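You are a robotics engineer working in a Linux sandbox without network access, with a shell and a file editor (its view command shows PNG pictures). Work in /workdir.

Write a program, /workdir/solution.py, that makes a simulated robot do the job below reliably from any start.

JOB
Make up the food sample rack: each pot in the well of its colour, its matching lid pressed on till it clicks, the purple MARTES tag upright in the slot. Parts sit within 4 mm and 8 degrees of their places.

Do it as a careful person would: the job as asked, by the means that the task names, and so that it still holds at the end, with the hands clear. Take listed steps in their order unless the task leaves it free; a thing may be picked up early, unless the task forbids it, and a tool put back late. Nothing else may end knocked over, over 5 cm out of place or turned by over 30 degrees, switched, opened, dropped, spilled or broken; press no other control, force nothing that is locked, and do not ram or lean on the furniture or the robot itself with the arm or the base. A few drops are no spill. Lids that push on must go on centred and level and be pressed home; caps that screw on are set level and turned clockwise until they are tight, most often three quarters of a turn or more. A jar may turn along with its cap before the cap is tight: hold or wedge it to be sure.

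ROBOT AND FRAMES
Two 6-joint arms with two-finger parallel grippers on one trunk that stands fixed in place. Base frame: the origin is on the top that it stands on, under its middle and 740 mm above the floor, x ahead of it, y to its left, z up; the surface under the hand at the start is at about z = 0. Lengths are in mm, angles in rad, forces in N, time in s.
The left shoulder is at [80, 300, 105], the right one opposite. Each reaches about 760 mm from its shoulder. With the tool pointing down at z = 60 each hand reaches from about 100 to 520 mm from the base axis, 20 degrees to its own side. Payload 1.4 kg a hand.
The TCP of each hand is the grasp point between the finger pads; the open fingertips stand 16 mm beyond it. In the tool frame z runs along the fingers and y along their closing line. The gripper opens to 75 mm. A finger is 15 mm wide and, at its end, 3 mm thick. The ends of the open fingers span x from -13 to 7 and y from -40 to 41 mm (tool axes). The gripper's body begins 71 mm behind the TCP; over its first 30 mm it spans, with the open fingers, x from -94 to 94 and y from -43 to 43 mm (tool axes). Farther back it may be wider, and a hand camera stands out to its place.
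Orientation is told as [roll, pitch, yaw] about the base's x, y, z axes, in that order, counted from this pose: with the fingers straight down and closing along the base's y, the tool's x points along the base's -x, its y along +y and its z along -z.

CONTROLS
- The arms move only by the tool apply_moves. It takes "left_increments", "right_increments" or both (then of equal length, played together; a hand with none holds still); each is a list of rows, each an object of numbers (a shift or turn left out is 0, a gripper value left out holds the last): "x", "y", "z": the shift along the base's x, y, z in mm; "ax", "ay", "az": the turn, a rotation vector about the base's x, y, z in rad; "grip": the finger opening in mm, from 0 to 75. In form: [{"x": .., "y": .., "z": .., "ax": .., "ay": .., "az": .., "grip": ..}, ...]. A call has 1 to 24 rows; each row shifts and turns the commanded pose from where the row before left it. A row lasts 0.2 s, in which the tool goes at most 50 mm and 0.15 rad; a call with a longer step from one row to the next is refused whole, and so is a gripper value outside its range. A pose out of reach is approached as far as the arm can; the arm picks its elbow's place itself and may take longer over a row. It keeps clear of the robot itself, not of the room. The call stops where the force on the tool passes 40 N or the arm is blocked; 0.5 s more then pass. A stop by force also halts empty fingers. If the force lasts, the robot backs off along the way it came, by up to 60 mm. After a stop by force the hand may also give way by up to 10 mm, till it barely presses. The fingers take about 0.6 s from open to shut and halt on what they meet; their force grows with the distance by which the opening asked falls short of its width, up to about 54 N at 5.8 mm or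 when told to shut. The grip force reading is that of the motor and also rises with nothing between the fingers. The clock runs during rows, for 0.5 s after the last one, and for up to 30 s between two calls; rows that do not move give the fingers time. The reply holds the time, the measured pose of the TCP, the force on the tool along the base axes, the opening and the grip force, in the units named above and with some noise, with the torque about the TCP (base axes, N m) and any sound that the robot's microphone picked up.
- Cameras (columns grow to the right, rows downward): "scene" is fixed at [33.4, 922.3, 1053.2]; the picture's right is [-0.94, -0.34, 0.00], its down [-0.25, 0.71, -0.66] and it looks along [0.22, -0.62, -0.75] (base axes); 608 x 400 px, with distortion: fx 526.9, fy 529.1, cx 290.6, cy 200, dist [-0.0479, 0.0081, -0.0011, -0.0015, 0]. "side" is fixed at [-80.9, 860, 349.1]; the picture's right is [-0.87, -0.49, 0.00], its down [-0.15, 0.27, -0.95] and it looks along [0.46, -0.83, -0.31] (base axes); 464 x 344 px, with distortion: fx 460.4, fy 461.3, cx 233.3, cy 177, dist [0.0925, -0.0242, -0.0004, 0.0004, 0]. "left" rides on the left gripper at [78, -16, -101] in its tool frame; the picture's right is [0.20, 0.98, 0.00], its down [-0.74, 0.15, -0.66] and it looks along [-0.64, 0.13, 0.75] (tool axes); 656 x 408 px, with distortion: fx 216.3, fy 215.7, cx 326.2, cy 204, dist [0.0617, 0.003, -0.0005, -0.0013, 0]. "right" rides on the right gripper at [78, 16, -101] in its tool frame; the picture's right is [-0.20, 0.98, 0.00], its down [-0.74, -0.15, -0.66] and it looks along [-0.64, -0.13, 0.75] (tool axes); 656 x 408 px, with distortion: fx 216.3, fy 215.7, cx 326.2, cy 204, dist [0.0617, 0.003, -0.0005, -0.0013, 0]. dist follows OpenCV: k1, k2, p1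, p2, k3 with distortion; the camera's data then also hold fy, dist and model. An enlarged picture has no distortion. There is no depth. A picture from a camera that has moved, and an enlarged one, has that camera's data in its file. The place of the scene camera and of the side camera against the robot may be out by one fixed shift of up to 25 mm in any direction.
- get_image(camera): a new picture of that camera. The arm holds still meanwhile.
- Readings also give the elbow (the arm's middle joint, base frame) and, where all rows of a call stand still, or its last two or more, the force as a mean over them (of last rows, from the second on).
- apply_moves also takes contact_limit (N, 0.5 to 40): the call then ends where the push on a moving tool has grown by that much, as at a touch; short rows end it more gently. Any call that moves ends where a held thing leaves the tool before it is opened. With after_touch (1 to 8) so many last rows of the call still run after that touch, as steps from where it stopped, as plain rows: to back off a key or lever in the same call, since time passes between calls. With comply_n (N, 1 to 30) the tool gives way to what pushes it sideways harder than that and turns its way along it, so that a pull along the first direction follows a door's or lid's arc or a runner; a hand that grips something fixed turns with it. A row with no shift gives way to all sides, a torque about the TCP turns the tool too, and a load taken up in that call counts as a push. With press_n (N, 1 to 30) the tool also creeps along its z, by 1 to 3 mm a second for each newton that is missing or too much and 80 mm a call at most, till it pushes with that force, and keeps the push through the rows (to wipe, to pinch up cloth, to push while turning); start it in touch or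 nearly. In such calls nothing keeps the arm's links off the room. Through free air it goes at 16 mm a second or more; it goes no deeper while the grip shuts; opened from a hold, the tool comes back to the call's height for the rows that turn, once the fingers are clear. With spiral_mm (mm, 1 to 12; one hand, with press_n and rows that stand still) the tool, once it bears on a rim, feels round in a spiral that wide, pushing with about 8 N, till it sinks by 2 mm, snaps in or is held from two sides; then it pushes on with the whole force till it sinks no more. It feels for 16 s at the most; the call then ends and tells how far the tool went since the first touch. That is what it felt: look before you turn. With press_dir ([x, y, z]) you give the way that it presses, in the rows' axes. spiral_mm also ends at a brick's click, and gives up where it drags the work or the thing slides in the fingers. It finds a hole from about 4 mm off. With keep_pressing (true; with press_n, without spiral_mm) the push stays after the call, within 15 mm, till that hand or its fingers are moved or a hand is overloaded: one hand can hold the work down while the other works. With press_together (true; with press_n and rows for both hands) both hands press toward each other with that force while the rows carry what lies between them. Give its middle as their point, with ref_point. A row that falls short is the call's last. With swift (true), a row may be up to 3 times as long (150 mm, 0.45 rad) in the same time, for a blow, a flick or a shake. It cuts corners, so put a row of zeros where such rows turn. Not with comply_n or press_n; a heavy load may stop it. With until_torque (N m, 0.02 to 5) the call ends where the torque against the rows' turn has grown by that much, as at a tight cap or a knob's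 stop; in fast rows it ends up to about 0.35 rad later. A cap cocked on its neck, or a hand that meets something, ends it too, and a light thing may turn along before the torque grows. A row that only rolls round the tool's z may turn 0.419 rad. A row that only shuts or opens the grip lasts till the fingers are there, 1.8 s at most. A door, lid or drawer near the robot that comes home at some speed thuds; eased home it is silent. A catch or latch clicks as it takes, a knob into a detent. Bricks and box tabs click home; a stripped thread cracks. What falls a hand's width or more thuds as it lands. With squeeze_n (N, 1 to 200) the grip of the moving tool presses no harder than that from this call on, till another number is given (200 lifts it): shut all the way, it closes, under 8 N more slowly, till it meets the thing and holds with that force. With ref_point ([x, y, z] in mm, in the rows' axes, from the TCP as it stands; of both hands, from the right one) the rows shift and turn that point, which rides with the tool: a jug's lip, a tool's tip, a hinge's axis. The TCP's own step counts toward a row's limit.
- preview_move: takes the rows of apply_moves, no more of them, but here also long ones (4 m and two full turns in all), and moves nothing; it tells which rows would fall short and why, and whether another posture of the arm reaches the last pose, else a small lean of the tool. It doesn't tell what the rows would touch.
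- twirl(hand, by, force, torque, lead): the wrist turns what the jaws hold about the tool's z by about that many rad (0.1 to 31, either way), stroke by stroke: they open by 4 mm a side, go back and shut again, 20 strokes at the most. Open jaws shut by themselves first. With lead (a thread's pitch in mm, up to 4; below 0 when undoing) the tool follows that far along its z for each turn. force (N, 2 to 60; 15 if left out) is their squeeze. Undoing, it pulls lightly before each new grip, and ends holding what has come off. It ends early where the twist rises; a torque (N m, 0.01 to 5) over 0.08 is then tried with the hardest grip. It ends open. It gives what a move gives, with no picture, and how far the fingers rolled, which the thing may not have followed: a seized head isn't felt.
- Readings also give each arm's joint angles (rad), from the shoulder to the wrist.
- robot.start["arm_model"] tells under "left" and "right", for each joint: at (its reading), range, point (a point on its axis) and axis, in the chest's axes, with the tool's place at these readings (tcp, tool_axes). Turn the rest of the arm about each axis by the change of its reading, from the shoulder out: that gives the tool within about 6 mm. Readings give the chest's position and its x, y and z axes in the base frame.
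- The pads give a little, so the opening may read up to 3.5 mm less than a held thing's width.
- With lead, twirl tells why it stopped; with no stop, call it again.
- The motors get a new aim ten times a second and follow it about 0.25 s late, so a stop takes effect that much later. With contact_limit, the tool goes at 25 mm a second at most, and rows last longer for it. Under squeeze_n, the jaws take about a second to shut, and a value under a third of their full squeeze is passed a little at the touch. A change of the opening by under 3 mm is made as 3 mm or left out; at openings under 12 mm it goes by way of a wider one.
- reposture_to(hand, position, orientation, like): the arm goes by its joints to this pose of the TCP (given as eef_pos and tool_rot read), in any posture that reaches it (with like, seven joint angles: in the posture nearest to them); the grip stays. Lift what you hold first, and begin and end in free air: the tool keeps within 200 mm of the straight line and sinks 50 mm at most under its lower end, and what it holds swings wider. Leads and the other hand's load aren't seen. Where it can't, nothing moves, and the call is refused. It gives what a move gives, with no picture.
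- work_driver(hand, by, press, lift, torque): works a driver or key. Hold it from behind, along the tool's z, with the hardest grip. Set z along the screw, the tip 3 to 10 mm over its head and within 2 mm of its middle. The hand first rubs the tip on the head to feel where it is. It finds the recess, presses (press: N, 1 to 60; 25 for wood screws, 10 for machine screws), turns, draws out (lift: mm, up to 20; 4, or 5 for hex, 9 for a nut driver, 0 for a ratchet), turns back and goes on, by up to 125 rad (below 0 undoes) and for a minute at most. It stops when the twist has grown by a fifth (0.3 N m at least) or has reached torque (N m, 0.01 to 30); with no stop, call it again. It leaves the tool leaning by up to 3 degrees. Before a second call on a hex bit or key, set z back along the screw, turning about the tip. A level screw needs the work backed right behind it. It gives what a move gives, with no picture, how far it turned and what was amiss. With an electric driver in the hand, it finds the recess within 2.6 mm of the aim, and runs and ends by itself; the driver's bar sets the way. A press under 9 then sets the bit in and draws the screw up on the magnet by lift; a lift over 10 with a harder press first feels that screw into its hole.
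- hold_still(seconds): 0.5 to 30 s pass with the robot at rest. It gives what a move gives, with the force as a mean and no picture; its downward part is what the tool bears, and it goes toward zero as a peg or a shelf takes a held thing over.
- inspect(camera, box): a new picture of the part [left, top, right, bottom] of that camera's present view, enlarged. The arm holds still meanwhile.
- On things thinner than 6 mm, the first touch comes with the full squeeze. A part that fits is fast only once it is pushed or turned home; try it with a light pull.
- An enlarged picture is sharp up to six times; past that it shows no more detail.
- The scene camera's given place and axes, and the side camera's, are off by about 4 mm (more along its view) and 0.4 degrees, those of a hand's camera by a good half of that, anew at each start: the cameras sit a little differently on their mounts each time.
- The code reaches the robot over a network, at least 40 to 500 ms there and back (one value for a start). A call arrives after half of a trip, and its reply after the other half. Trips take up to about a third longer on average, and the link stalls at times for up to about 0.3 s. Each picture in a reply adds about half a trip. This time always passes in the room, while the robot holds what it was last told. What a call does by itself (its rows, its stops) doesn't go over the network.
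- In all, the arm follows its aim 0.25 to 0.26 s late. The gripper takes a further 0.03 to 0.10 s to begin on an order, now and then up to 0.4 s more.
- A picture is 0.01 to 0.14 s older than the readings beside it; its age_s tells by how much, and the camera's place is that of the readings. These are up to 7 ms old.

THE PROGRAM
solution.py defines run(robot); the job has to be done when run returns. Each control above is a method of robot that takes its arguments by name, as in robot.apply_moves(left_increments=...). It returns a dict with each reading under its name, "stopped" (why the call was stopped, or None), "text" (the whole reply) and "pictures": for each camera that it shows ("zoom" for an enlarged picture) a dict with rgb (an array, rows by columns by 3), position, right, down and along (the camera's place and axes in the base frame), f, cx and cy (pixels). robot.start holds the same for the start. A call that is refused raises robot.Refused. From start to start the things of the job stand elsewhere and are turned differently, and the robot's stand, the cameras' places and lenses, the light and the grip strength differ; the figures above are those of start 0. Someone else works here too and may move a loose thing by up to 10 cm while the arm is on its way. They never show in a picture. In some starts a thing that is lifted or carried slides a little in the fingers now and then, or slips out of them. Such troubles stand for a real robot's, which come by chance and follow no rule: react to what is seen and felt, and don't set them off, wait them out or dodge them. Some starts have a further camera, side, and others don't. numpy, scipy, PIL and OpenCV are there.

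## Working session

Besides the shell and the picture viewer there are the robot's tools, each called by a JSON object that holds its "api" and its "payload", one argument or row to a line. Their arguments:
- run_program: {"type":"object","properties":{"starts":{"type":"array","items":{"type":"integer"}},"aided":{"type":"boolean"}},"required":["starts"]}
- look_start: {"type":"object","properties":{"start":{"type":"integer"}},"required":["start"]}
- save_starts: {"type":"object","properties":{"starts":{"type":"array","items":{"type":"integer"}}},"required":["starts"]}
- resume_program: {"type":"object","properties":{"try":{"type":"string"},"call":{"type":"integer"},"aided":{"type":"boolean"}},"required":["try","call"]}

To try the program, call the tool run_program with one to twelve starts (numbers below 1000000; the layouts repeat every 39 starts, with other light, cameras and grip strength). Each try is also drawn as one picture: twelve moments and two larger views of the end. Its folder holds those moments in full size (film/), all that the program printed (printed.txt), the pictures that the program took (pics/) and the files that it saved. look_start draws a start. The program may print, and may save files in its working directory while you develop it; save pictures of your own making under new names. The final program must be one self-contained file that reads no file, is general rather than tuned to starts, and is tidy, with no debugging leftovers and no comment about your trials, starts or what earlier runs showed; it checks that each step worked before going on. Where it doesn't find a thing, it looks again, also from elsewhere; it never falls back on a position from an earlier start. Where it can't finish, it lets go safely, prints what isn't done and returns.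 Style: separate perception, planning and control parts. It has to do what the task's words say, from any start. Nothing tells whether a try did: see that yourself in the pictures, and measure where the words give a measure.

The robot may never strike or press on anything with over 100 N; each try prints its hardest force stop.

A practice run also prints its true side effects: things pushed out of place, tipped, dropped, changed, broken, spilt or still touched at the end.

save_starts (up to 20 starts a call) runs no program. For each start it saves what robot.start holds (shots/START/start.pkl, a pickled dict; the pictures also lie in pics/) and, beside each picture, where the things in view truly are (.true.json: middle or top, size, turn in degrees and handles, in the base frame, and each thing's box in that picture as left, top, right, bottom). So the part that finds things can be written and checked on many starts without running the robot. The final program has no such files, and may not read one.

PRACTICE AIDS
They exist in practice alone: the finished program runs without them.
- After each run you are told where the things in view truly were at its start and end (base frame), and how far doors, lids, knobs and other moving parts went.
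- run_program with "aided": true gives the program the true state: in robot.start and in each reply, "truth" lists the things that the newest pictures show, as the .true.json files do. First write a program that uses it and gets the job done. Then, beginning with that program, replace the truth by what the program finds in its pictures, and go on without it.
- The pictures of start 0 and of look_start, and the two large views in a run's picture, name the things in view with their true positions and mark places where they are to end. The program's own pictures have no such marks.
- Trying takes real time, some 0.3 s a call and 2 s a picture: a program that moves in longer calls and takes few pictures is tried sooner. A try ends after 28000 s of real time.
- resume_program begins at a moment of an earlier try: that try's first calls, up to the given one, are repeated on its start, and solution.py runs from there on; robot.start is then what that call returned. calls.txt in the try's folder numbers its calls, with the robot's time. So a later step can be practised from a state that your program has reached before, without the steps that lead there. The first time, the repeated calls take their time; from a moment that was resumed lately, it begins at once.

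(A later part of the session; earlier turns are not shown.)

```bash
cd /workdir; cat src/b_percep.py
```

```text
# ======================================================================================================
# Perception
# ======================================================================================================

def painted(hsv, paint):
    hue, tolerance, saturation, brightness = paint
    return ((np.abs((hsv[..., 0] - hue + 180) % 360 - 180) < tolerance)
            & (hsv[..., 1] > saturation) & (hsv[..., 2] > brightness))


def camera_pose(picture):
    axes = np.c_[picture["right"], picture["down"], picture["along"]]
    return frame(picture["position"], Rotation.from_matrix(axes).as_matrix())


class View:
    """A picture of a hand camera, with its colour cast taken out."""

    BURNT, RESTORE = 235, np.float32([2, 1.2, 0])

    def __init__(self, side, picture, mount, opening):
        self.side, self.mount, self.opening = side, mount, opening
        self.read = camera_pose(picture) @ inverse(mount)
        self.focal = np.array([picture["f"], picture.get("fy", picture["f"])])
        self.centre = np.array([picture["cx"], picture["cy"]])
        self.distortion = np.array(picture.get("dist", np.zeros(5)), float)
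        rgb = picture["rgb"].astype(np.float32)
        self.size = np.array(rgb.shape[1::-1])
        self.cast = self._cast(rgb[::4, ::4].reshape(-1, 3))
        self.rgb = rgb / self.cast
        self.hsv = self.shades(cv2.GaussianBlur(self.rgb, (0, 0), 0.7))

    @staticmethod
    def _cast(pixels):
        top = pixels.max(1)
        greys = pixels[(pixels.min(1) > 0.75 * top) & (top > 90) & (top < 220)]
        return np.median(greys / greys.mean(1, keepdims=True), 0) if len(greys) > 200 else np.float32(1)

    def shades(self, rgb):
        """Hue, saturation and brightness, with red and green restored where the picture is burnt out."""
        return cv2.cvtColor(rgb + self.RESTORE * np.maximum(rgb - self.BURNT / self.cast, 0), cv2.COLOR_RGB2HSV)

    def project(self, points):
        """Pixels of points in the camera's frame."""
        x, y = np.clip(points[:, :2] / np.maximum(points[:, 2:], 1e-3), -3, 3).T
        k1, k2, p1, p2, k3 = self.distortion
        r2 = x * x + y * y
        gain = 1 + r2 * (k1 + r2 * (k2 + r2 * k3))
        return self.centre + self.focal * np.c_[x * gain + 2 * p1 * x * y + p2 * (r2 + 2 * x * x),
                                                y * gain + 2 * p2 * x * y + p1 * (r2 + 2 * y * y)]

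    def rays(self, pixels):
        matrix = np.array([[self.focal[0], 0, self.centre[0]], [0, self.focal[1], self.centre[1]], [0, 0, 1]])
        flat = cv2.undistortPoints(np.array(pixels, float).reshape(-1, 1, 2), matrix, self.distortion)[:, 0]
        return np.c_[flat, np.ones(len(flat))]

    def contains(self, pixels):
        return ((pixels > 4) & (pixels < self.size - 5)).all(1)

    def blobs(self, paint):
        """The convex outlines of the patches of one paint."""
        mask = cv2.morphologyEx(np.uint8(painted(self.hsv, paint)), cv2.MORPH_CLOSE, np.ones((3, 3)))
        contours = cv2.findContours(mask, cv2.RETR_EXTERNAL, cv2.CHAIN_APPROX_SIMPLE)[0]
        return [cv2.convexHull(contour)[:, 0] for contour in contours if cv2.contourArea(contour) > 25]

    def find_edges(self, pixels, normals, paints, window):
        """How far along each normal the paint ends, in pixels; nan where it doesn't within the window."""
        steps = np.arange(-np.ceil(window) - 2, np.ceil(window) + 2.1, 0.5)
        lines = np.float32(pixels[:, None] + normals[:, None] * steps[:, None])
        colours = cv2.remap(self.rgb, lines, None, cv2.INTER_LINEAR, borderMode=cv2.BORDER_REPLICATE)
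        inside = painted(self.shades(colours), paints.T[..., None])
        change = np.linalg.norm(colours[:, 5:-1] - colours[:, 1:-5], axis=2)
        before, here, after = change[:, :-2], change[:, 1:-1], change[:, 2:]
        score = here * (here >= before) * (here >= after) * np.exp(-0.5 * (steps[4:-4] / window) ** 2)
        score *= (inside[:, :-8] | inside[:, 1:-7]) * (1 - 0.8 * inside[:, 8:])
        best = np.arange(len(pixels)), score.argmax(1)
        peak = 0.25 * (before - after)[best] / np.minimum((before - 2 * here + after)[best], -1e-6)
        return np.where(score[best] > 8, steps[4:-4][best[1]] + peak, np.nan)


ARM_STATES = len(ERROR_SPREAD)
STATES = len(SIDES) * ARM_STATES + 6 * len(THINGS)
ARM_SLOT = {side: slice(i * ARM_STATES, (i + 1) * ARM_STATES) for i, side in enumerate(SIDES)}
THING_SLOT = {thing: slice(STATES - 6 * (i + 1), STATES - 6 * i) for i, thing in enumerate(THINGS)}


# Spreads of a thing's six states. A held thing's y is the fingers' closing line.
ON_TABLE = (60, 60, 0.15, 0.002, 0.002, 0.5)
SIGHTED = (6, 6, 0.15, 0.002, 0.002, 0.1)
SET_DOWN = (1, 1, 0.3, 0.008, 0.008, 0.02)
ASKEW = (4, 4, 4, 0.15, 0.15, 0.1)
DRIFT = (0.1, 0.1, 0, 0, 0, 0)
GRIPPED = (1, 0.4, 1, 0.01, 0.02, 0.01)
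CREEP = (0.2, 0.05, 0.2, 0.001, 0.005, 0.001)
SLID = (6, 2, 6, 0.05, 0.2, 0.05)


def twist(change):
    return np.r_[change[:3, 3], turn_vector(change[:3, :3])]


def twist_about(pose):
    """Takes a shift along the pose's axes and a turn about its origin to a twist about the map's origin."""
    rotation = pose[:3, :3]
    return np.block([[rotation, np.cross(pose[:3, 3], rotation.T).T], [np.zeros((3, 3)), rotation]])


class Belief:
    """The arms' errors and the things' poses, with their joint covariance.

    The pose of a held thing is in its tool's frame. A thing's states are a shift and a turn in its own frame.
    """

    def __init__(self):
        self.errors = {side: np.zeros(ARM_STATES) for side in SIDES}
        self.poses, self.holders = {}, {}
        self.covariance = np.diag(np.r_[np.tile(ERROR_SPREAD, len(SIDES)), np.zeros(6 * len(THINGS))] ** 2)

    def shifted(self, step=np.zeros(STATES)):
        other = copy.copy(self)
        other.errors = {side: self.errors[side] + step[slot] for side, slot in ARM_SLOT.items()}
        other.poses = {thing: pose @ frame(step[THING_SLOT[thing]][:3], turn(step[THING_SLOT[thing]][3:]))
                       for thing, pose in self.poses.items()}
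        other.holders, other.covariance = dict(self.holders), self.covariance.copy()
        return other

    def _restart(self, states, spread):
        self.covariance[states, :] = self.covariance[:, states] = 0
        self.covariance[states, states] = np.diag(np.square(spread))

    def put(self, thing, pose, spread, holder=None):
        self.forget(thing)
        self.poses[thing] = pose
        if holder:
            self.holders[thing] = holder
        self._restart(THING_SLOT[thing], spread)

    def forget(self, thing):
        self.poses.pop(thing, None)
        self.holders.pop(thing, None)

    def loosen(self, thing, spread):
        self.covariance[THING_SLOT[thing], THING_SLOT[thing]] += np.diag(np.square(spread))

    def loosen_arm(self, side):
        spread = 0.3 * ERROR_SPREAD
        spread[CAMERA_SHIFT] = spread[CAMERA_TURN] = 0
        self.covariance[ARM_SLOT[side], ARM_SLOT[side]] += np.diag(spread ** 2)

    def surprise(self, other, side):
        """The squared distance of another belief's arm errors from these, in standard deviations."""
        change = other.errors[side] - self.errors[side]
        return change @ np.linalg.solve(self.covariance[ARM_SLOT[side], ARM_SLOT[side]], change)

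    def renew_play(self, side):
        self.errors[side][PLAY] = 0
        first = ARM_SLOT[side].start
        self._restart(slice(first + PLAY.start, first + PLAY.stop), ERROR_SPREAD[PLAY])

    def frames(self, view, nudge=0):
        """True poses of the tool and of the camera when the picture was taken."""
        errors = self.errors[view.side] + nudge
        tool = true_pose(view.side, errors, view.read)
        return tool, tool @ frame(errors[CAMERA_SHIFT]) @ view.mount @ frame(rotation=turn(errors[CAMERA_TURN]))

    def place(self, thing, tool):
        return tool @ self.poses[thing] if thing in self.holders else self.poses[thing]

    def goal(self, part):
        """Where a part belongs; None while that isn't known."""
        base = self.poses.get(base_of(part))
        return base @ PLACES[part] if base is not None and part in PLACES else None

    def is_home(self, part):
        if part in self.holders or part not in self.poses or self.goal(part) is None:
            return False
        offset = inverse(self.goal(part)) @ self.poses[part]
        return np.hypot(*offset[:2, 3]) < 4.5 and abs(offset[2, 3]) < 3.5 and lean(offset) < 0.1

    def is_on_rack(self, thing):
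        if thing == RACK or thing in self.holders or not {thing, RACK} <= self.poses.keys():
            return False
        return (np.abs((inverse(self.poses[RACK]) @ self.poses[thing])[:2, 3]) < RACK_HALF).all()

    def is_covered(self, thing):
        """Whether this is a pot in its well that its lid hides for the most part."""
        return thing.kind == "pot" and self.is_home(thing) and self.is_on_rack(Thing("lid", thing.colour))

    def is_slotted(self, thing):
        return thing.kind == "tag" and thing not in self.holders and lean(self.poses[thing]) < 0.3

    def outline(self, thing, eye):
        shapes = [OUTLINES[thing.kind]]
        if self.is_slotted(thing):
            shapes.append(slot_outline)
        if thing.kind == "lid" and not self.is_on_rack(thing):
            shapes.append(skirt_outline)
        return np.vstack([np.zeros((0, 13))] + [part for shape in shapes for part in shape(thing.colour, eye)])

    def solids(self, but=()):
        """What stands on the table, with the piece of the holder under each tag that is in it."""
        solids = [FIXTURES]
        for thing, pose in self.poses.items():
            if thing not in but and thing not in self.holders:
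                solids.append(SOLIDS[thing.kind] @ inverse(pose))
            if self.is_slotted(thing) and not self.is_on_rack(thing):
                solids.append(HOLDER_PIECE @ inverse(pose))
        return np.concatenate(solids)


class Support(namedtuple("Support", "points share matched")):
    """Points of a thing's outline that should show, their share of the whole, and the share of them found."""

    @property
    def in_view(self):
        return self.points >= 14

    @property
    def confirmed(self):
        return self.in_view and self.matched >= 0.55

    @property
    def doubted(self):
        return self.in_view and not self.confirmed

    @property
    def refuted(self):
        return self.in_view and self.matched < 0.35

    @property
    def convincing(self):
        return self.points >= 24 and self.share > 0.4 and self.matched >= 0.7


class EdgeFit:
    """Corrects a belief by the outlines of things in one picture: an iterated Kalman step."""

    EDGE_NOISE, NARROW_WINDOW, FARTHEST = 0.5, 2.5, 650.

    def __init__(self, view, belief):
        self.view = view
        self.hand = hand_solids(view.opening)
        self.tool_motion, self.camera_motion = np.zeros((2, 6, STATES))
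        tool, camera = belief.frames(view)
        for i, nudge in enumerate(1e-5 * np.eye(ARM_STATES), ARM_SLOT[view.side].start):
            nudged_tool, nudged_camera = belief.frames(view, nudge)
            self.tool_motion[:, i] = 1e5 * twist(nudged_tool @ inverse(tool))
            self.camera_motion[:, i] = 1e5 * twist(nudged_camera @ inverse(camera))

    def motion(self, belief, thing, pose):
        """The thing's twist against the camera, per unit of each state."""
        motion = self.tool_motion * (thing in belief.holders) - self.camera_motion
        motion[:, THING_SLOT[thing]] = twist_about(pose)
        return motion

    def outline(self, belief, thing, tool, camera):
        """The part of the outline that should show: pixels, normals, paints, and pixels moved per twist."""
        view, pose, eye = self.view, belief.place(thing, tool), camera[:3, 3]
        rows = belief.outline(thing, mapped(inverse(pose), eye))
        whole, points = max(len(rows), 1), mapped(pose, rows[:, :3])
        seen = mapped(inverse(camera), points)
        keep = view.contains(view.project(seen)) & (np.linalg.norm(seen, axis=1) < self.FARTHEST)
        if keep.any():
            solids = [belief.solids(but=[thing]), self.hand @ inverse(tool)]
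            solids += [SOLIDS[other.kind] @ inverse(tool @ belief.poses[other])
                       for other, side in belief.holders.items() if other != thing and side == view.side]
            keep[keep] = ~hidden(np.concatenate(solids), (points + 4 * unit(eye - points))[keep], eye, 1.2)
        rows, points, seen = rows[keep], points[keep], seen[keep]
        pixels = view.project(seen)
        slopes = np.stack([(view.project(seen + 0.01 * axis) - pixels) / 0.01 for axis in camera[:3, :3]], 2)
        along = unit(np.einsum("nij,nj->ni", slopes, rows[:, 3:6] @ pose[:3, :3].T))
        normals = along[:, ::-1] * [1, -1]
        gradients = np.einsum("ni,nij->nj", normals, slopes)
        signs = np.sign((gradients * (rows[:, 6:9] @ pose[:3, :3].T)).sum(1))[:, None]
        normals, gradients = normals * signs, gradients * signs
        return pixels, normals, rows[:, 9:], np.c_[gradients, np.cross(points, gradients)], len(rows) / whole

    def first_window(self, belief, thing, levers, motion):
        spread = np.sqrt(((levers @ (motion @ belief.covariance @ motion.T)) * levers).sum(1).max())
        scale = np.median(np.linalg.norm(levers[:, :3], axis=1))
        return max(min(3 * spread, (24 if thing == RACK else 15) * scale), 4)

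    def run(self, prior, things, start=None):
        """The corrected belief, and the support that each thing has in it."""
        step = np.zeros(STATES) if start is None else start
        windows, supports, settled = {}, {}, 0
        while settled < 2:
            belief = prior.shifted(step)
            tool, camera = belief.frames(self.view)
            information, pull = np.zeros((STATES, STATES)), np.zeros(STATES)
            for thing in things:
                pixels, normals, paints, levers, share = self.outline(belief, thing, tool, camera)
                supports[thing] = Support(len(pixels), share, 0.)
                if not supports[thing].in_view:
                    windows[thing] = self.NARROW_WINDOW
                    continue
                motion = self.motion(belief, thing, belief.place(thing, tool))
                if thing in windows:
                    windows[thing] = max(0.7 * windows[thing], self.NARROW_WINDOW)
                else:
                    windows[thing] = self.first_window(prior, thing, levers, motion)
                misses = self.view.find_edges(pixels, normals, paints, windows[thing])
                found = np.isfinite(misses)
                misses, levers = misses[found], levers[found]
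                noise = self.EDGE_NOISE * windows[thing] / self.NARROW_WINDOW
                weights = 1 / (noise ** 2 + misses ** 2 / 1.5)
                information += motion.T @ (levers.T * weights @ levers) @ motion
                pull += motion.T @ (levers.T @ (weights * misses))
                supports[thing] = Support(len(pixels), share, np.sum(np.abs(misses) < 1) / len(pixels))
            covariance = np.linalg.solve(np.eye(STATES) + prior.covariance @ information, prior.covariance)
            step = covariance @ (pull + information @ step)
            settled += all(window <= self.NARROW_WINDOW for window in windows.values())
        belief = prior.shifted(step)
        belief.covariance = (covariance + covariance.T) / 2
        return belief, supports

    def explain(self, prior, thing, found):
        """The step by which the prior agrees with where a thing was found; None if the thing has been moved."""
        marks = [(*well, RACK_TOP) for well in WELLS.values()] if thing == RACK else [10 * Z]
        expected = mapped(prior.poses[thing], marks)
        seen = mapped(prior.frames(self.view)[1] @ inverse(found.frames(self.view)[1]) @ found.poses[thing], marks)
        levers = np.vstack([np.c_[np.eye(3), np.cross(point, np.eye(3))] for point in expected])
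        slopes = levers @ self.motion(prior, thing, prior.poses[thing])
        miss = (seen - expected).ravel()
        weighted = np.linalg.solve(slopes @ prior.covariance @ slopes.T + 4 * np.eye(len(miss)), miss)
        return prior.covariance @ slopes.T @ weighted if miss @ weighted < 30 else None


def patches(view, camera, colour, height):
    """Where the patches of a paint lie if they are at this height: their middles and their outlines."""
    for blob in view.blobs(PAINT[colour]):
        rays = view.rays(blob) @ camera[:3, :3].T
        moments = cv2.moments(blob)
        middle = camera[:3, :3] @ view.rays([moments["m10"] / moments["m00"], moments["m01"] / moments["m00"]])[0]
        if unit(middle)[2] < -0.2:
            reach = (height - camera[2, 3]) / middle[2]
            yield camera[:3, 3] + reach * middle, camera[:3, 3] + reach * rays


def rack_guesses(view, camera):
    """Poses of the rack from pairs of ring-sized patches, each after the count of patches that it explains."""
    rings = [(colour, middle[:2]) for colour in WELLS for middle, outline in patches(view, camera, colour, RACK_TOP)
             if 45 < np.linalg.norm(np.ptp(outline, axis=0)) < 170]
    guesses = []
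    for (first, a), (second, b) in itertools.combinations(rings, 2):
        span = np.subtract(WELLS[second], WELLS[first])
        if first != second and 0.75 < np.linalg.norm(b - a) / np.linalg.norm(span) < 1.33:
            rotation = turn((heading(b - a) - heading(span)) * Z)
            origin = (a + b - rotation[:2, :2] @ np.add(WELLS[first], WELLS[second])) / 2
            misses = [np.linalg.norm(origin + rotation[:2, :2] @ WELLS[colour] - middle) for colour, middle in rings]
            guesses.append((sum(max(1 - miss / 30, 0) for miss in misses), frame((*origin, 0), rotation)))
    return [guess for guess in sorted(guesses, key=lambda guess: -guess[0])[:3] if guess[0] > 2]


def part_guesses(view, camera, thing):
    """Poses of a pot, lid or tag from each patch of its paint that has about the right width."""
    height = {"pot": (LABEL_BOTTOM + LABEL_TOP) / 2, "lid": LID_HEIGHT * 0.6,
              "tag": HOLDER_FLOOR + (SLOT_DEPTH + TAG_HEIGHT) / 2}[thing.kind]
    for middle, outline in patches(view, camera, thing.colour, height):
        away = unit((middle - camera[:3, 3]) * [1, 1, 0])
        width = np.ptp(outline @ np.cross(Z, away))
        if not 20 < width < 75 or min(np.linalg.norm(middle - foot) for foot in FOOT.values()) > 680:
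            continue
        if thing.kind == "tag":
            for yaw in heading(away) + np.array([0, -0.6, 0.6]):
                yield frame((*middle[:2], HOLDER_FLOOR), turn(yaw * Z))
        else:
            yield frame(middle * [1, 1, 0] + (10 if thing.kind == "pot" else 0) * away)


def quality(supports):
    shares = [support.matched for support in supports.values() if support.in_view]
    return np.mean(shares) if shares else 1.


class Perception:
    """Keeps the belief up to date: follows the things that it knows and looks for the others."""

    PUSHED_AT_MOST = 130.

    def __init__(self):
        self.belief = Belief()
        self.viewpoints = {thing: [] for thing in THINGS}
        self.last_places, self.unchecked = {}, set()
        self.table = [foot[:2] for foot in FOOT.values()]

    def is_sure_of(self, thing):
        """Whether the thing has been seen from two places, as a drawing of it wouldn't be."""
        places = self.viewpoints[thing]
        return thing in self.belief.poses and len(places) > 1 and np.linalg.norm(np.ptp(places, axis=0)) > 40

    def knows(self, thing):
        return self.is_sure_of(thing) and thing not in self.unchecked

    def lose(self, part, tool):
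        """Notes that a part has left the tool, and is somewhere under it."""
        self.last_places[part] = self.belief.place(part, tool)[:3, 3] * [1, 1, 0]
        self.belief.forget(part)

    def survey(self, views):
        """Takes in many pictures; first those that show the rack, which tells the arms' errors best."""
        def rack_score(view):
            return max([score for score, _ in rack_guesses(view, self.belief.frames(view)[1])], default=0)
        for view in sorted(views, key=rack_score, reverse=True):
            self.observe(view)

    def observe(self, view):
        """Takes in a picture, and tells the support that each known thing has in it."""
        prior = self.belief
        prior.renew_play(view.side)
        for thing in prior.poses:
            prior.loosen(thing, CREEP if thing in prior.holders else DRIFT)
        fit = EdgeFit(view, prior)
        self.belief, supports = self._follow(fit, prior)
        if quality(supports) < 0.7:
            prior.loosen_arm(view.side)
            looser, looser_supports = self._follow(fit, prior)
            if quality(looser_supports) > quality(supports) + 0.15:
                self.belief, supports = looser, looser_supports
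        for thing in THINGS[1:]:
            if supports[thing].refuted and not self.is_sure_of(thing):
                self.belief.forget(thing)
        for thing in itertools.filterfalse(self.belief.is_covered, THINGS):
            held = thing in self.belief.holders
            if (held or self.belief.is_on_rack(thing)) and supports[thing].in_view and supports[thing].matched < 0.7:
                self._refit(fit, thing, supports)
            if self.belief.is_on_rack(thing) and not self.belief.is_home(thing):
                self._try_home(fit, thing, supports)
            if not (held or supports[thing].confirmed):
                self._detect(fit, thing, supports)
        tool, camera = self.belief.frames(view)
        for thing in THINGS:
            if supports[thing].confirmed:
                self.viewpoints[thing].append(camera[:3, 3])
                self.last_places[thing] = self.belief.place(thing, tool)[:3, 3]
                self.unchecked.discard(thing)
                if self.is_sure_of(thing) and thing not in self.belief.holders:
                    self.table.append(self.last_places[thing][:2])
        return supports

    @staticmethod
    def _follow(fit, prior):
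        """Fits the known things, and again without those that don't match."""
        things = [thing for thing in prior.poses if prior.holders.get(thing, fit.view.side) == fit.view.side]
        supports = dict.fromkeys(THINGS, Support(0, 0, 0))
        while True:
            belief, latest = fit.run(prior, things)
            supports.update(latest)
            if not any(support.doubted for support in latest.values()):
                return belief, supports
            things = [thing for thing in things if latest[thing].confirmed]

    def _refit(self, fit, thing, supports):
        """Tries whether a held thing has slid in the fingers, or one on the rack stands askew."""
        before, held = self.belief, thing in self.belief.holders
        for drop in (0, 10, 20) if held and thing.kind != "lid" else (0,):
            trial = before.shifted()
            trial.poses[thing] = before.poses[thing] @ frame(-drop * Z)
            trial.loosen(thing, SLID if held else ASKEW)
            trial, support = fit.run(trial, [thing])
            if support[thing].convincing and support[thing].matched > supports[thing].matched + 0.15:
                self.belief, supports[thing] = trial, support[thing]

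    def _try_home(self, fit, part, supports):
        """Takes a part that seems to stand askew on the rack to be in its place, if that fits about as well."""
        goal = self.belief.goal(part)
        if goal is None or not is_near(goal, self.belief.poses[part], 30, np.inf):
            return
        trial = self.belief.shifted()
        trial.put(part, goal, SET_DOWN)
        trial, support = fit.run(trial, [part])
        if support[part].convincing and support[part].matched > supports[part].matched - 0.05:
            self.belief, supports[part] = trial, support[part]

    def _guesses(self, view, thing, supports):
        """Poses that a thing may have, each with its spread."""
        camera = self.belief.frames(view)[1]
        if thing == RACK:
            yield from ((pose, ON_TABLE) for _, pose in rack_guesses(view, camera))
            return
        taken = self.belief.solids(but=[other for other in THINGS if not supports[other].confirmed])
        for pose in part_guesses(view, camera, thing):
            if thing.kind == "tag" or gaps(taken, pose[None, :3, 3] + 5 * Z)[0] > 5:
                yield pose, ON_TABLE
        goal = self.belief.goal(thing)
        if thing not in self.belief.poses and goal is not None and self._was_near(thing, goal):
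            yield goal, SET_DOWN

    def _was_near(self, thing, pose):
        return np.linalg.norm(pose[:3, 3] - self.last_places.get(thing, np.inf)) < self.PUSHED_AT_MOST

    def _best_guess(self, fit, thing, supports):
        best = None, Support(0, 0, 0)
        for guess, spread in self._guesses(fit.view, thing, supports):
            trial = self.belief.shifted()
            trial.put(thing, guess, spread)
            trial, support = fit.run(trial, [thing])
            plausible = self.belief.surprise(trial, fit.view.side) < (40 if thing == RACK else 15)
            if plausible and support[thing].convincing and support[thing].matched > best[1].matched:
                best = trial, support[thing]
        return best

    def _detect(self, fit, thing, supports):
        found, support = self._best_guess(fit, thing, supports)
        if found is None:
            return
        sure = self.is_sure_of(thing)
        step = fit.explain(self.belief, thing, found) if sure or thing == RACK and RACK in self.belief.poses else None
        if step is not None:
            same, same_support = fit.run(self.belief, [thing], step)
            if same_support[thing].matched > support.matched - 0.1:
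                self.belief, supports[thing] = same, same_support[thing]
                return
        if sure and not (self._was_near(thing, found.poses[thing])
                         and (supports[thing].in_view or support.matched > 0.85)):
            return
        if not sure:
            self.viewpoints[thing] = []
        supports[thing] = support
        if thing != RACK:
            self.belief.put(thing, found.poses[thing], SIGHTED)
            return
        for part in filter(self.belief.is_on_rack, self.belief.poses):
            found.put(part, found.poses[RACK] @ inverse(self.belief.poses[RACK]) @ found.poses[part], SET_DOWN)
        self.belief = found
```

```bash
cd /workdir; cat src/c_plan.py
```

```text
# ======================================================================================================
# Planning
# ======================================================================================================

TILTS = np.radians([-24, -16, -8, 0, 8, 15, 22, 29, 36, 43, 52])
INWARD_TILTS = np.radians([-40, -32])  # only to fetch a part from the arm's foot
YAWS = np.radians(np.arange(-105, 106, 15))
WIDTH = {"pot": 2 * POT_RADIUS, "lid": 2 * LID_RADIUS, "tag": 2 * TAG_HALF[1]}
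RELEASE_GAP, PRESS_GAP = 12., 10.
CARRY_HEIGHT = 88.
TRAVEL_HEIGHT = 116.
EASY_RADIUS = 320.

# Joint angles in degrees, the same for both arms. The lookouts cover the table, and differ enough
# to tell the arm's errors apart.
PARKING = (-60, -15, 105, 67, 90, 0)
LOOKOUTS = [(20, -25, 115, 65, 65, -60), (30, -20, 120, 65, 115, -85), (50, 15, 80, 75, 100, 60),
            (45, -5, 105, 80, 65, 50), (5, 5, 90, 80, 115, 75), (-10, -5, 100, 70, 115, 90),
            (-40, -10, 90, 70, 60, 100), (-40, -25, 115, 70, 90, 35)]
MORE_LOOKOUTS = [(base - 12, *others, 0) for base, *others, _ in LOOKOUTS]

# held: the part's pose in the tool's frame. start and end: its poses, with the yaws that suit the hand.
Plan = namedtuple("Plan", "side held start end")


def station(side, degrees):
    return forward(side, np.radians(degrees))[0]


def leaning(tilt):
    return turn(-tilt * Y) @ TOOL_DOWN


def hold(kind, tilt):
    """A part's pose in the frame of a tool that leans by tilt. A lid is taken with the tips just off the table."""
    pinch, height = {"pot": ((-2, 0, 5), 46), "tag": ((-2, 0, 5), 40),
                     "lid": ((-1, 0, 10), 3 + 6 * np.cos(tilt) + 8 * np.sin(abs(tilt)))}[kind]
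    return frame(pinch) @ inverse(frame(height * Z, leaning(tilt)))


def turned_like(kind, pose, like):
    """The pose of a part, turned about its own axis as near to the yaw of like as its shape allows."""
    yaw = heading(like[:3, 0])
    if kind == "tag":
        yaw += wrapped(2 * (heading(pose[:3, 0]) - yaw)) / 2
    return upright(pose[:3, 3], yaw)


def to_polar(side, pose):
    """Azimuth, radius and height round the arm's foot; yaw against the azimuth, pitch and roll."""
    offset = pose[:3, 3] - FOOT[side]
    angles = Rotation.from_matrix(turn(-heading(offset) * Z) @ pose[:3, :3] @ TOOL_DOWN).as_euler("ZYX")
    return np.r_[heading(offset), np.hypot(*offset[:2]), offset[2], angles]


def from_polar(side, polar):
    azimuth, radius, height, yaw, pitch, roll = polar
    return frame(FOOT[side] + turn(azimuth * Z) @ [radius, 0, height],
                 turn((azimuth + yaw) * Z) @ turn(pitch * Y) @ turn(roll * X) @ TOOL_DOWN)


def backdrop(point):
    """The unmapped room behind a far thing, where leaflets and boxes may stand."""
    plane = np.array([-1, 0, 0.45, max(point[0], 470) + 50]) / np.hypot(1, 0.45)
    return np.resize(plane, (1, FACES, 4))


def clearance(side, tool, opening, solids):
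    balls = hand_balls(side, opening)
    points = mapped(tool, balls[:, :3])
    over_table = (points[:, 2] - balls[:, 3])[balls[:, 2] < 0]
    return min((gaps(solids, points) - balls[:, 3]).min(), over_table.min())


def meets_itself(side, joints):
    """Whether the hand comes too near to the arm's foot or to the upper arm. Leaning inward it may come nearer."""
    tool, (shoulder, elbow, _, _) = forward(side, joints)
    if np.linalg.norm(tool[:2, 3] - FOOT[side][:2]) > 260:
        return False
    balls = hand_balls(side, WIDE_OPEN)
    points = mapped(tool, balls[:, :3])
    plate = FOOT[side] + [(11, -75, 38), (11, 75, 38)]
    inward = max(tool[:3, 2] @ unit((FOOT[side] - shoulder) * [1, 1, 0]), 0)
    for start, end, radius in ((*plate, 36), (FOOT[side], shoulder, 50), (shoulder, elbow, 48 - 12 * inward)):
        along = np.clip((points - start) @ (end - start) / ((end - start) @ (end - start)), 0, 1)
        if (np.linalg.norm(points - start - np.outer(along, end - start), axis=1) - balls[:, 3]).min() < radius:
            return True
    return False


class Planner:
    def __init__(self, perception):
        self.perception, self.tried = perception, []

    @property
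    def belief(self):
        return self.perception.belief

    def reserve(self, side, tool):
        """How far the joints are from their limits at this true pose; negative if the arm can't take it up."""
        errors = self.belief.errors[side]
        joints = backward(side, inverse(base_error(side, errors)) @ tool) - errors[OFFSET]
        reserve = min((joints - JOINT_LOW).min(), (JOINT_HIGH - joints).min(), joints[2] - ELBOW_BENT)
        return -1 if reserve > 0 and meets_itself(side, joints) else reserve

    def within_reach(self, side, tool, farthest=100):
        """The pose, drawn toward a radius and a lean that suit the arm till it is in reach; None if it isn't."""
        polar = to_polar(side, tool)
        easier = np.array([0, np.sign(EASY_RADIUS - polar[1]), 0, 0, -0.01 * (polar[4] > 0.5), 0])
        for shift in range(0, farthest, 4):
            tool = from_polar(side, polar + shift * easier)
            if self.reserve(side, tool) > 0.03:
                return tool
        return None

    def near_to(self, side, tool):
        drawn = self.within_reach(side, tool)
        return tool if drawn is None else drawn

    def route(self, side, start, end, height, stride):
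        """Poses that go up to the height, round the arm's foot, and down to the end."""
        corners = np.array([to_polar(side, pose) for pose in (start, start, end, end)])
        corners[1:3, 2] = np.maximum(corners[1:3, 2], height)
        poses = []
        for a, b in itertools.pairwise(corners):
            change = b - a
            length = np.linalg.norm([change[0] * max(a[1], b[1]), *change[1:3]])
            swing = max(np.linalg.norm([change[0] + change[3], *change[4:]]), abs(change[3]))
            count = int(np.ceil(max(length, 300 * swing) / stride - 0.01))
            poses += [self.near_to(side, from_polar(side, a + change * (i + 1) / count)) for i in range(count)]
        return poses[:-1] + [end]

    def stances(self, side, part, pose, held, opening):
        """The ways to hold a part at this pose and to rise from there, as (cost, pose with its yaw), best first."""
        solids = np.concatenate([self.belief.solids(but=[part]), backdrop(pose[:3, 3])])
        azimuth, rise = heading(pose[:3, 3] - FOOT[side]), max(CARRY_HEIGHT - pose[2, 3], 30)
        yaws = wrapped(heading(pose[:3, 0]) + np.array([0, np.pi]) - azimuth) if part.kind == "tag" else YAWS
        found = []
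        for yaw in yaws:
            stance = upright(pose[:3, 3], azimuth + yaw)
            tool = stance @ inverse(held)
            reserve = min(self.reserve(side, tool) - 0.02, self.reserve(side, raised(tool, 28)))
            if reserve < 0.03:
                continue
            above = self.within_reach(side, raised(tool, rise), 45)
            if above is None:
                continue
            gap = min(clearance(side, step, opening, solids) for step in (tool, raised(tool, 28), above))
            if gap > 2:
                drawn_in = np.linalg.norm(above[:2, 3] - tool[:2, 3])
                strain = 8 * max(0.3 - reserve, 0) ** 2 + 0.05 * drawn_in
                found.append((0.3 * yaw ** 2 + 0.012 * max(16 - gap, 0) ** 2 + strain, stance))
        return sorted(found, key=lambda option: option[0])

    def endings(self, side, part, pose, held):
        return self.stances(side, part, pose, held, WIDTH[part.kind] + RELEASE_GAP)

    def moves(self, part, start, end, tilts=TILTS):
        """Plans that take a part from one pose to another in one grip, best first; grips tried before come later."""
        options = []
        for side, tilt in itertools.product(SIDES, tilts):
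            held = hold(part.kind, tilt)
            starts = self.stances(side, part, start, held, WIDE_OPEN)[:3]
            ends = self.endings(side, part, end, held)[:2] if starts else []
            reach = max(np.linalg.norm(pose[:2, 3] - FOOT[side][:2]) for pose in (start, end))
            for (start_cost, first), (end_cost, last) in itertools.product(starts, ends):
                repeats = sum(is_near(first @ inverse(held), old.start @ inverse(old.held), 30, 0.2)
                              for old in self.tried)
                cost = start_cost + end_cost + 3 * (tilt - 0.15) ** 2 + reach / 400 + 0.5 * repeats
                options.append((cost, Plan(side, held, first, last)))
        return [plan for _, plan in sorted(options, key=lambda option: option[0])]

    def free_spots(self, part, near):
        """Clear places on the known part of the table, those that are roomy and close to all of the points first."""
        spots = np.array([(x, y, 0) for x in range(130, 451, 20) for y in range(-460, 461, 20)], float)
        spots = spots[Delaunay(self.perception.table).find_simplex(spots[:, :2]) >= 0]
        room = gaps(self.belief.solids(but=[part]), spots + 5 * Z)
        way = np.max([np.linalg.norm(spots - point, axis=1) for point in near], 0)
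        order = np.argsort(way - 3 * np.minimum(room, 80))
        return [frame(spot) for spot in spots[order][room[order] > 45][:12]]

    def plans(self, part):
        """Plans that take a part straight to its goal; then plans with a spot from which a new grip gets it there."""
        start, goal = self.belief.poses[part], self.belief.goal(part)
        yield from ((plan, None) for plan in self.moves(part, start, goal)[:20])
        if part.kind != "tag":
            for spot in self.free_spots(part, [start[:3, 3], *FOOT.values()]):
                if np.linalg.norm(spot[:3, 3] - start[:3, 3]) > 40 and self.moves(part, spot, goal):
                    yield from ((plan, spot) for plan in self.moves(part, start, spot, [*TILTS, *INWARD_TILTS])[:3])

    def press_poses(self, lid, side):
        """Hands and poses with the shut fingertips just over a lid's middle, best first; side is at hand."""
        options = []
        for other, tilt in itertools.product(SIDES, TILTS):
            held = frame((3, 0, FINGERTIP)) @ inverse(frame((LID_HEIGHT + PRESS_GAP) * Z, leaning(tilt)))
            for cost, stance in self.stances(other, lid, self.belief.poses[lid], held, 0)[:1]:
                options.append((cost + 8 * (tilt - 0.1) ** 2 + (other != side), other, stance @ inverse(held)))
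        return [option[1:] for option in sorted(options, key=lambda option: option[0])]

    def tour(self, part, plan):
        """The tool's poses all through a plan."""
        pick, put = (pose @ inverse(plan.held) for pose in (plan.start, plan.end))
        return [pick] + self.route(plan.side, pick, put, pick[2, 3] - plan.start[2, 3] + CARRY_HEIGHT, 60)

    def prospect(self, thing, place, tool, mount):
        """How well a hand's camera would show a thing about this place: in full, from near by and at a slant."""
        camera, points = tool @ mount, place + 45 * AROUND[::4] + 20 * Z
        seen, eye = mapped(inverse(camera), points), camera[:3, 3]
        solids = np.concatenate([self.belief.solids(but=[thing]), hand_solids(WIDE_OPEN) @ inverse(tool)])
        shown = (np.abs(seen[:, :2]) < FIELD_OF_VIEW * seen[:, 2:]).all(1) & ~hidden(solids, points, eye, 0)
        return shown.mean() - np.linalg.norm(eye - place) / 800 - 5 * max(unit(eye - place)[2] - 0.85, 0)
```

```bash
cd /workdir; cat src/a_model.py
```

```text
"""Makes up the food sample rack: pots into their wells, lids pressed on, the purple tag into the slot.

Models      the arms, the hands and the things of the job.
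Perception  one filter for the places of the things and the errors of the arms, fed by colour edges
            in the pictures of the hand cameras.
Planning    which hand takes a thing, how it leans and turns, and the way that it goes.
Control     rows for the robot, and the skills made of them.

Lengths are in mm and angles in rad. A pose is a 4 x 4 matrix. "Read" poses are what the motors tell,
"true" poses are those in the map, whose z = 0 is the table.
"""
import contextlib
import copy
import itertools
from collections import Counter, namedtuple

import cv2
import numpy as np
from scipy.spatial import ConvexHull, Delaunay
from scipy.spatial.transform import Rotation

# ======================================================================================================
# Geometry
# ======================================================================================================

X, Y, Z = np.eye(3)


def turn(vector):
    return cv2.Rodrigues(np.array(vector, float))[0]


def turn_vector(rotation):
    return Rotation.from_matrix(rotation).as_rotvec()


def frame(origin=(0, 0, 0), rotation=np.eye(3)):
    pose = np.eye(4)
    pose[:3, :3], pose[:3, 3] = rotation, origin
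    return pose


def upright(origin, yaw):
    return frame(origin, turn(yaw * Z))


def inverse(pose):
    return frame(-pose[:3, :3].T @ pose[:3, 3], pose[:3, :3].T)


def mapped(pose, points):
    return np.asarray(points) @ pose[:3, :3].T + pose[:3, 3]


def raised(pose, by):
    return frame(by * Z) @ pose


def is_near(pose, other, distance, angle):
    change = inverse(other) @ pose
    return np.linalg.norm(change[:3, 3]) < distance and np.linalg.norm(turn_vector(change[:3, :3])) < angle


def heading(vector):
    return np.arctan2(vector[1], vector[0])


def wrapped(angle):
    return (angle + np.pi) % (2 * np.pi) - np.pi


def lean(pose):
    """Angle between a thing's own up and the vertical."""
    return np.arccos(np.clip(pose[2, 2], -1, 1))


def circle(angles):
    return np.c_[np.cos(angles), np.sin(angles), np.zeros(len(angles))]


def unit(vectors):
    return vectors / np.maximum(np.linalg.norm(vectors, axis=-1, keepdims=True), 1e-9)


# A solid is convex, and given by FACES planes (normal, offset) that are negative inside.
FACES = 14


def box(low, high):
    planes = np.r_[np.c_[np.eye(3), -np.array(high, float)], np.c_[-np.eye(3), low]]
    return np.resize(planes, (FACES, 4))


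def cylinder(radius, bottom, top):
    sides = circle(np.linspace(0, 2 * np.pi, FACES - 2, endpoint=False))
    return np.r_[np.c_[sides, np.full(len(sides), -radius)], [[0, 0, 1, -top], [0, 0, -1, bottom]]]


def hull(points):
    return np.resize(np.unique(ConvexHull(points).equations.round(6), axis=0), (FACES, 4))


def gaps(solids, points):
    """Distance from each point to the nearest solid."""
    return (solids[..., :3] @ points.T + solids[..., 3:]).max(1).min(0, initial=np.inf)


def hidden(solids, points, eye, margin):
    """Which points have a solid, grown by the margin, between them and the eye."""
    at_point = solids[..., :3] @ points.T + solids[..., 3:] - margin
    at_eye = solids[..., :3] @ eye[:, None] + solids[..., 3:] - margin
    crossing = at_point / np.where(at_point == at_eye, 1e-9, at_point - at_eye)
    enters = np.where(at_point > at_eye, crossing, 0).max(1).clip(0)
    leaves = np.where(at_point < at_eye, crossing, 1).min(1).clip(max=1)
    return (enters < leaves).any(0)


# ======================================================================================================
# Models: the robot
# ======================================================================================================

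SIDES = {"left": 1, "right": -1}
FOOT = {side: np.array([60., 300. * sign, 0.]) for side, sign in SIDES.items()}
SHOULDER_OUT, SHOULDER_UP, UPPER_ARM, WRIST_LINK = 20., 105., 264., 74.
FOREARM = np.array([245., 0., 60.])
WRIST_TO_TCP = np.array([166.3, 0., -44.])
FLANGE_TO_TOOL = np.array([[0., 0., 1.], [0., 1., 0.], [-1., 0., 0.]])
TOOL_DOWN = np.diag([-1., 1., -1.])
JOINT_LOW = np.array([-2.583, -1.536, 0.035, -1.536, 0.035, -2.059])
JOINT_HIGH = np.array([3.019, 2.059, 3.054, 1.536, 3.107, 2.059])
ELBOW_BENT = 0.55
LINK_WEIGHTS = np.array([12.8, 9.8, 4.4, 8.8])
JOINT_STIFFNESS = np.array([90., 90., 90., 10., 10., 10.])  # N m per rad
WIDE_OPEN, FINGERTIP = 75., 16.
FIELD_OF_VIEW = np.array([1.3, 0.85])  # tangents of a hand camera's half angles


def forward(side, joints):
    """The tool's pose at these joint angles, and the places of shoulder, elbow and the two wrist joints."""
    sign = SIDES[side]
    rotation = turn(-sign * joints[0] * Z)
    chain = [FOOT[side] + rotation @ [SHOULDER_OUT, 0, SHOULDER_UP]]
    for angle, link in ((joints[1], UPPER_ARM * Z), (joints[2] - np.pi / 2, FOREARM), (joints[3], WRIST_LINK * X)):
        rotation = rotation @ turn(angle * Y)
        chain.append(chain[-1] + rotation @ link)
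    rotation = rotation @ turn(sign * (joints[4] - np.pi / 2) * Z) @ turn(-sign * joints[5] * X)
    return frame(chain[-1] + rotation @ WRIST_TO_TCP, rotation @ FLANGE_TO_TOOL), np.array(chain)


def backward(side, tool):
    """Joint angles for the tool's pose; where it is too far, those of the arm stretched toward it."""
    sign = SIDES[side]
    flange = tool[:3, :3] @ FLANGE_TO_TOOL.T
    wrist = tool[:3, 3] - flange @ WRIST_TO_TCP - FOOT[side]
    azimuth = heading(wrist)
    flange = turn(-azimuth * Z) @ flange
    pitch, swing = np.arctan2(-flange[2, 0], flange[0, 0]), np.arcsin(np.clip(flange[1, 0], -1, 1))
    rolled = turn(-swing * Z) @ turn(-pitch * Y) @ flange
    out = np.hypot(*wrist[:2]) - SHOULDER_OUT - WRIST_LINK * np.cos(pitch)
    up = wrist[2] - SHOULDER_UP + WRIST_LINK * np.sin(pitch)
    span = np.hypot(out, up)
    bend = np.arccos(np.clip((UPPER_ARM ** 2 + span ** 2 - FOREARM @ FOREARM) / (2 * UPPER_ARM * span), -1, 1))
    shoulder = np.arctan2(out, up) - bend
    slope = np.arctan2(UPPER_ARM * np.cos(shoulder) - up, out - UPPER_ARM * np.sin(shoulder))
    slope += np.arctan2(FOREARM[2], FOREARM[0])
    return np.array([-sign * azimuth, shoulder, slope - shoulder + np.pi / 2, pitch - slope,
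                     np.pi / 2 + sign * swing, -sign * np.arctan2(rolled[2, 1], rolled[1, 1])])


def gravity_torques(side, joints):
    """What the arm's own weight puts on shoulder, elbow and wrist, in N m."""
    tool, chain = forward(side, joints)
    masses = np.r_[(chain[:-1] + chain[1:]) / 2, [chain[-1] + 60 * tool[:3, 2]]]
    outward = turn(-SIDES[side] * joints[0] * Z) @ X
    return np.array([LINK_WEIGHTS[i:] @ (masses[i:] - chain[i]) @ outward for i in range(3)]) / 1000


def give(side, joints):
    """How far each joint has to be told past its angle for each newton that the fingertips push straight down."""
    def height(angles):
        return mapped(forward(side, angles)[0], FINGERTIP * Z)[2]
    levers = np.array([height(joints + nudge) - height(joints) for nudge in 1e-3 * np.eye(6)])
    return -levers / JOINT_STIFFNESS


# What sets an arm's true pose off its readings. PLAY is the part that changes from move to move.
BASE_SHIFT, BASE_TURN, OFFSET, SAG, CAMERA_SHIFT, CAMERA_TURN, PLAY = (
    slice(a, b) for a, b in itertools.pairwise((0, 3, 6, 12, 15, 18, 21, 27)))
ERROR_SPREAD = np.r_[12, 5, 5, np.radians([0.4, 1.2, 0.05]),
                     np.radians([0.7, 1.2, 1.5, 2.5, 2.5, 2.5]), np.radians([0.12, 0.2, 1.0]),
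                     2.5, 2.5, 2.5, np.radians([0.3, 0.3, 0.3]),
                     np.radians([0.12, 0.05, 0.06, 0.08, 0.08, 0.08])]


def base_error(side, errors):
    return frame(FOOT[side] + errors[BASE_SHIFT], turn(errors[BASE_TURN])) @ frame(-FOOT[side])


def joint_errors(errors, torques):
    return errors[OFFSET] + errors[PLAY] + np.r_[0, errors[SAG] * torques, 0, 0]


def true_pose(side, errors, read):
    joints = backward(side, read)
    joints = joints + joint_errors(errors, gravity_torques(side, joints))
    return base_error(side, errors) @ forward(side, joints)[0]


def read_pose(side, errors, true):
    joints = backward(side, inverse(base_error(side, errors)) @ true)
    torques = gravity_torques(side, joints - errors[OFFSET])
    return forward(side, joints - joint_errors(errors, torques))[0]


def hand_balls(side, opening):
    """Centres and radii of balls that stand for the hand and its camera, in the tool's frame."""
    balls = [(-44, 0, z, 30) for z in (-100, -130, -160)]
    balls += [(-110, 0, -166, 32), (76, -16 * SIDES[side], -106, 22), (40, -8 * SIDES[side], -115, 12)]
    for sign, (height, thickness) in itertools.product(
            (-1, 1), ((0, 3), (8, 4), (16, 5), (25, 7), (35, 10), (50, 17), (70, 26), (87, 28))):
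        for x in np.linspace(7, -5 - 0.93 * height, 2 + height // 15):
            balls.append((x, sign * (opening / 2 + thickness), FINGERTIP - height, 0))
    return np.array(balls, float)


def hand_solids(opening):
    """What the hand hides from its camera, in the tool's frame."""
    corners = np.array([(7, 0, 16), (-5, 0, 16), (7, 3, 16), (-5, 3, 16),
                        (7, 0, -70), (7, 24, -70), (-85, 0, -70), (-85, 24, -70)]) + opening / 2 * Y
    return np.array([hull(corners), hull(corners * [1, -1, 1]), box((-94, -66, -200), (10, 66, -62))])


# The camera's pole and the arms' feet.
FIXTURES = np.array([cylinder(58, 0, 70), cylinder(36, 0, 600)]
                    + [solid @ frame(-foot) for foot in FOOT.values()
                       for solid in (cylinder(42, 0, 140), box((-36, -100, 0), (36, 100, 20)))])


# ======================================================================================================
# Models: the things. Each has its origin in the middle of its underside.
# ======================================================================================================

# Hue and its tolerance in degrees, least saturation, least brightness.
PAINT = {"red": (359, 11, .45, 40), "orange": (22, 10, .5, 40), "yellow": (46, 12, .45, 40),
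         "green": (135, 25, .25, 30), "blue": (220, 18, .33, 40),
         "purple": (265, 20, .35, 30), "pink": (325, 16, .35, 40), "teal": (185, 14, .35, 30)}
FOOD = {"red": (10, 12, .35, 40), "orange": (24, 10, .35, 40), "yellow": (45, 12, .3, 40),
        "green": (112, 28, .25, 12), "blue": (42, 24, .08, 45)}
WELLS = {"orange": (-80, 40), "blue": (0, 40), "red": (80, 40), "green": (-80, -40), "yellow": (0, -40)}
SLOT = (80, -40)

RACK_HALF, RACK_TOP, WELL_FLOOR, RING_INNER, RING_OUTER = (125, 83), 26., 8., 28., 36.
POT_RADIUS, POT_HEIGHT, FOOD_RADIUS, FOOD_TOP = 24.5, 58., 22.4, 51.8
LABEL_RADIUS, LABEL_BOTTOM, LABEL_TOP = 24.7, 19.6, 44.7
LID_RADIUS, LID_HEIGHT, LID_HOME, LID_LOOSE = 27.8, 13.6, 47., 2.
TAG_HALF, TAG_HEIGHT = (2., 27.5), 52.
HOLDER_FLOOR, SLOT_DEPTH, SLOT_MOUTH = 6., 18., 4.

Thing = namedtuple("Thing", "kind colour")
RACK, TAG = Thing("rack", "white"), Thing("tag", "purple")
POTS = [Thing("pot", colour) for colour in WELLS]
LIDS = [Thing("lid", colour) for colour in WELLS]
THINGS = [RACK, *POTS, *LIDS, TAG, Thing("tag", "pink"), Thing("tag", "teal")]


def base_of(part):
    return Thing("pot", part.colour) if part.kind == "lid" else RACK


# Where the parts belong, each in the frame of its base.
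PLACES = {**{pot: frame((*WELLS[pot.colour], WELL_FLOOR)) for pot in POTS},
          **{lid: frame(LID_HOME * Z) for lid in LIDS},
          TAG: upright((*SLOT, RACK_TOP), np.pi / 2)}


SOLIDS = {
    "rack": np.array([box((-RACK_HALF[0], -RACK_HALF[1], 0), (*RACK_HALF, RACK_TOP)),
                      box((-33, -7, 0), (33, 7, SLOT_DEPTH)) @ inverse(frame((*SLOT, RACK_TOP)))]),
    "pot": np.array([cylinder(POT_RADIUS, 0, POT_HEIGHT)]),
    "lid": np.array([cylinder(LID_RADIUS, 0, LID_HEIGHT)]),
    "tag": np.array([box((-TAG_HALF[0], -TAG_HALF[1], 0), (*TAG_HALF, TAG_HEIGHT))])}
HOLDER_PIECE = np.array([box((-20, -43, -HOLDER_FLOOR), (20, 43, 0)), box((-7, -33, 0), (7, 33, SLOT_DEPTH))])


def edge(points, along, outward, paint):
    """Rows of an outline: a point, the edge's direction, a direction away from the paint, the paint."""
    return np.hstack([np.broadcast_to(part, (len(points), np.shape(part)[-1]))
                      for part in (points, along, outward, paint)])


AROUND = circle(np.linspace(0, 2 * np.pi, 48, endpoint=False))
TANGENTS = np.cross(Z, AROUND)


def flanks(radius, heights, eye, paint):
    """The two lines where a cylinder turns away from the eye."""
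    spread = np.arccos(min(radius / np.hypot(*eye[:2]), 1))
    normals = circle(heading(eye) + np.array([-spread, spread])) if spread > 0.5 else []
    return [edge(radius * normal + np.outer(heights, Z), Z, normal, paint) for normal in normals]


def facing(radius, height, eye):
    return (unit(eye - radius * AROUND - height * Z) * AROUND).sum(1)


def with_sheen(colour, steepness):
    """The paint of a face, which looks the paler, the less steeply it is seen."""
    fading = np.clip(1.1 - 1.6 * steepness, 0, 0.75)
    return PAINT[colour] * (1 - np.multiply.outer(fading, [0, 0, 1, 0]))


def rack_outline(colour, eye):
    return [edge(radius * AROUND + (*well, RACK_TOP), TANGENTS, sign * AROUND, PAINT[name])
            for name, well in WELLS.items() for radius, sign in ((RING_OUTER, 1), (RING_INNER, -1))]


def pot_outline(colour, eye):
    parts = []
    if unit(eye - LABEL_TOP * Z)[2] < 0.78:
        parts += flanks(LABEL_RADIUS, np.linspace(LABEL_BOTTOM + 3, LABEL_TOP - 3, 6), eye, with_sheen(colour, 0.4))
    for height, outward in ((LABEL_BOTTOM, -Z), (LABEL_TOP, Z)):
        steepness = facing(LABEL_RADIUS, height, eye)
        label = edge(LABEL_RADIUS * AROUND + height * Z, TANGENTS, outward, with_sheen(colour, steepness + 0.15))
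        parts.append(label[steepness > 0.15])
    if unit(eye - FOOD_TOP * Z)[2] > 0.2:
        food = edge(FOOD_RADIUS * AROUND + FOOD_TOP * Z, TANGENTS, AROUND, FOOD[colour])
        parts.append(food[facing(FOOD_RADIUS, FOOD_TOP, eye) < 0])
    return parts


def lid_rim(colour, eye, height, normal):
    """The part of a rim that is on the lid's outline."""
    side, steepness = facing(LID_RADIUS, height, eye), unit(eye - height * Z) @ normal
    paint = with_sheen(colour, steepness) if steepness > 0 else PAINT[colour]
    rim = edge(LID_RADIUS * AROUND + height * Z, TANGENTS, unit(AROUND + normal), paint)
    return rim[side < -0.03 if steepness > 0 else side > 0.05]


def lid_outline(colour, eye):
    sides = flanks(LID_RADIUS, np.linspace(3, LID_HEIGHT - 3, 3), eye, PAINT[colour])
    return sides + [lid_rim(colour, eye, LID_HEIGHT, Z)]


def skirt_outline(colour, eye):
    """A lid's lower rim, which doesn't show against the label of its pot."""
    return [lid_rim(colour, eye, 0, -Z)]


def tag_outline(colour, eye):
    """Nothing where the tag is seen edge on: there its lettering runs into its edges."""
    half, middle, parts = np.array([*TAG_HALF, TAG_HEIGHT / 2]), TAG_HEIGHT / 2 * Z, []
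    steepness = abs(unit(eye - middle)[0])
    if steepness < 0.2:
        return []
    for along, first, second in ((Y, X, Z), (Z, X, Y)):
        steps = np.outer(np.linspace(-0.85, 0.85, 14), along * half)
        for a, b in itertools.product((first, -first), (second, -second)):
            corner = middle + (a + b) * half
            if ((eye - corner) @ a) * ((eye - corner) @ b) < 0:
                parts.append(edge(corner + steps, along, unit(a + b), with_sheen(colour, steepness)))
    return parts


def slot_outline(colour, eye):
    """Where a standing tag goes out of sight in its slot."""
    mouth = np.outer(np.linspace(-0.85, 0.85, 14), TAG_HALF[1] * Y) + (np.sign(eye[0]) * SLOT_MOUTH, 0, SLOT_DEPTH)
    return [edge(mouth, Y, -Z, PAINT[colour])] if abs(eye[0]) > 0.6 * eye[2] else []


OUTLINES = {"rack": rack_outline, "pot": pot_outline, "lid": lid_outline, "tag": tag_outline}
```

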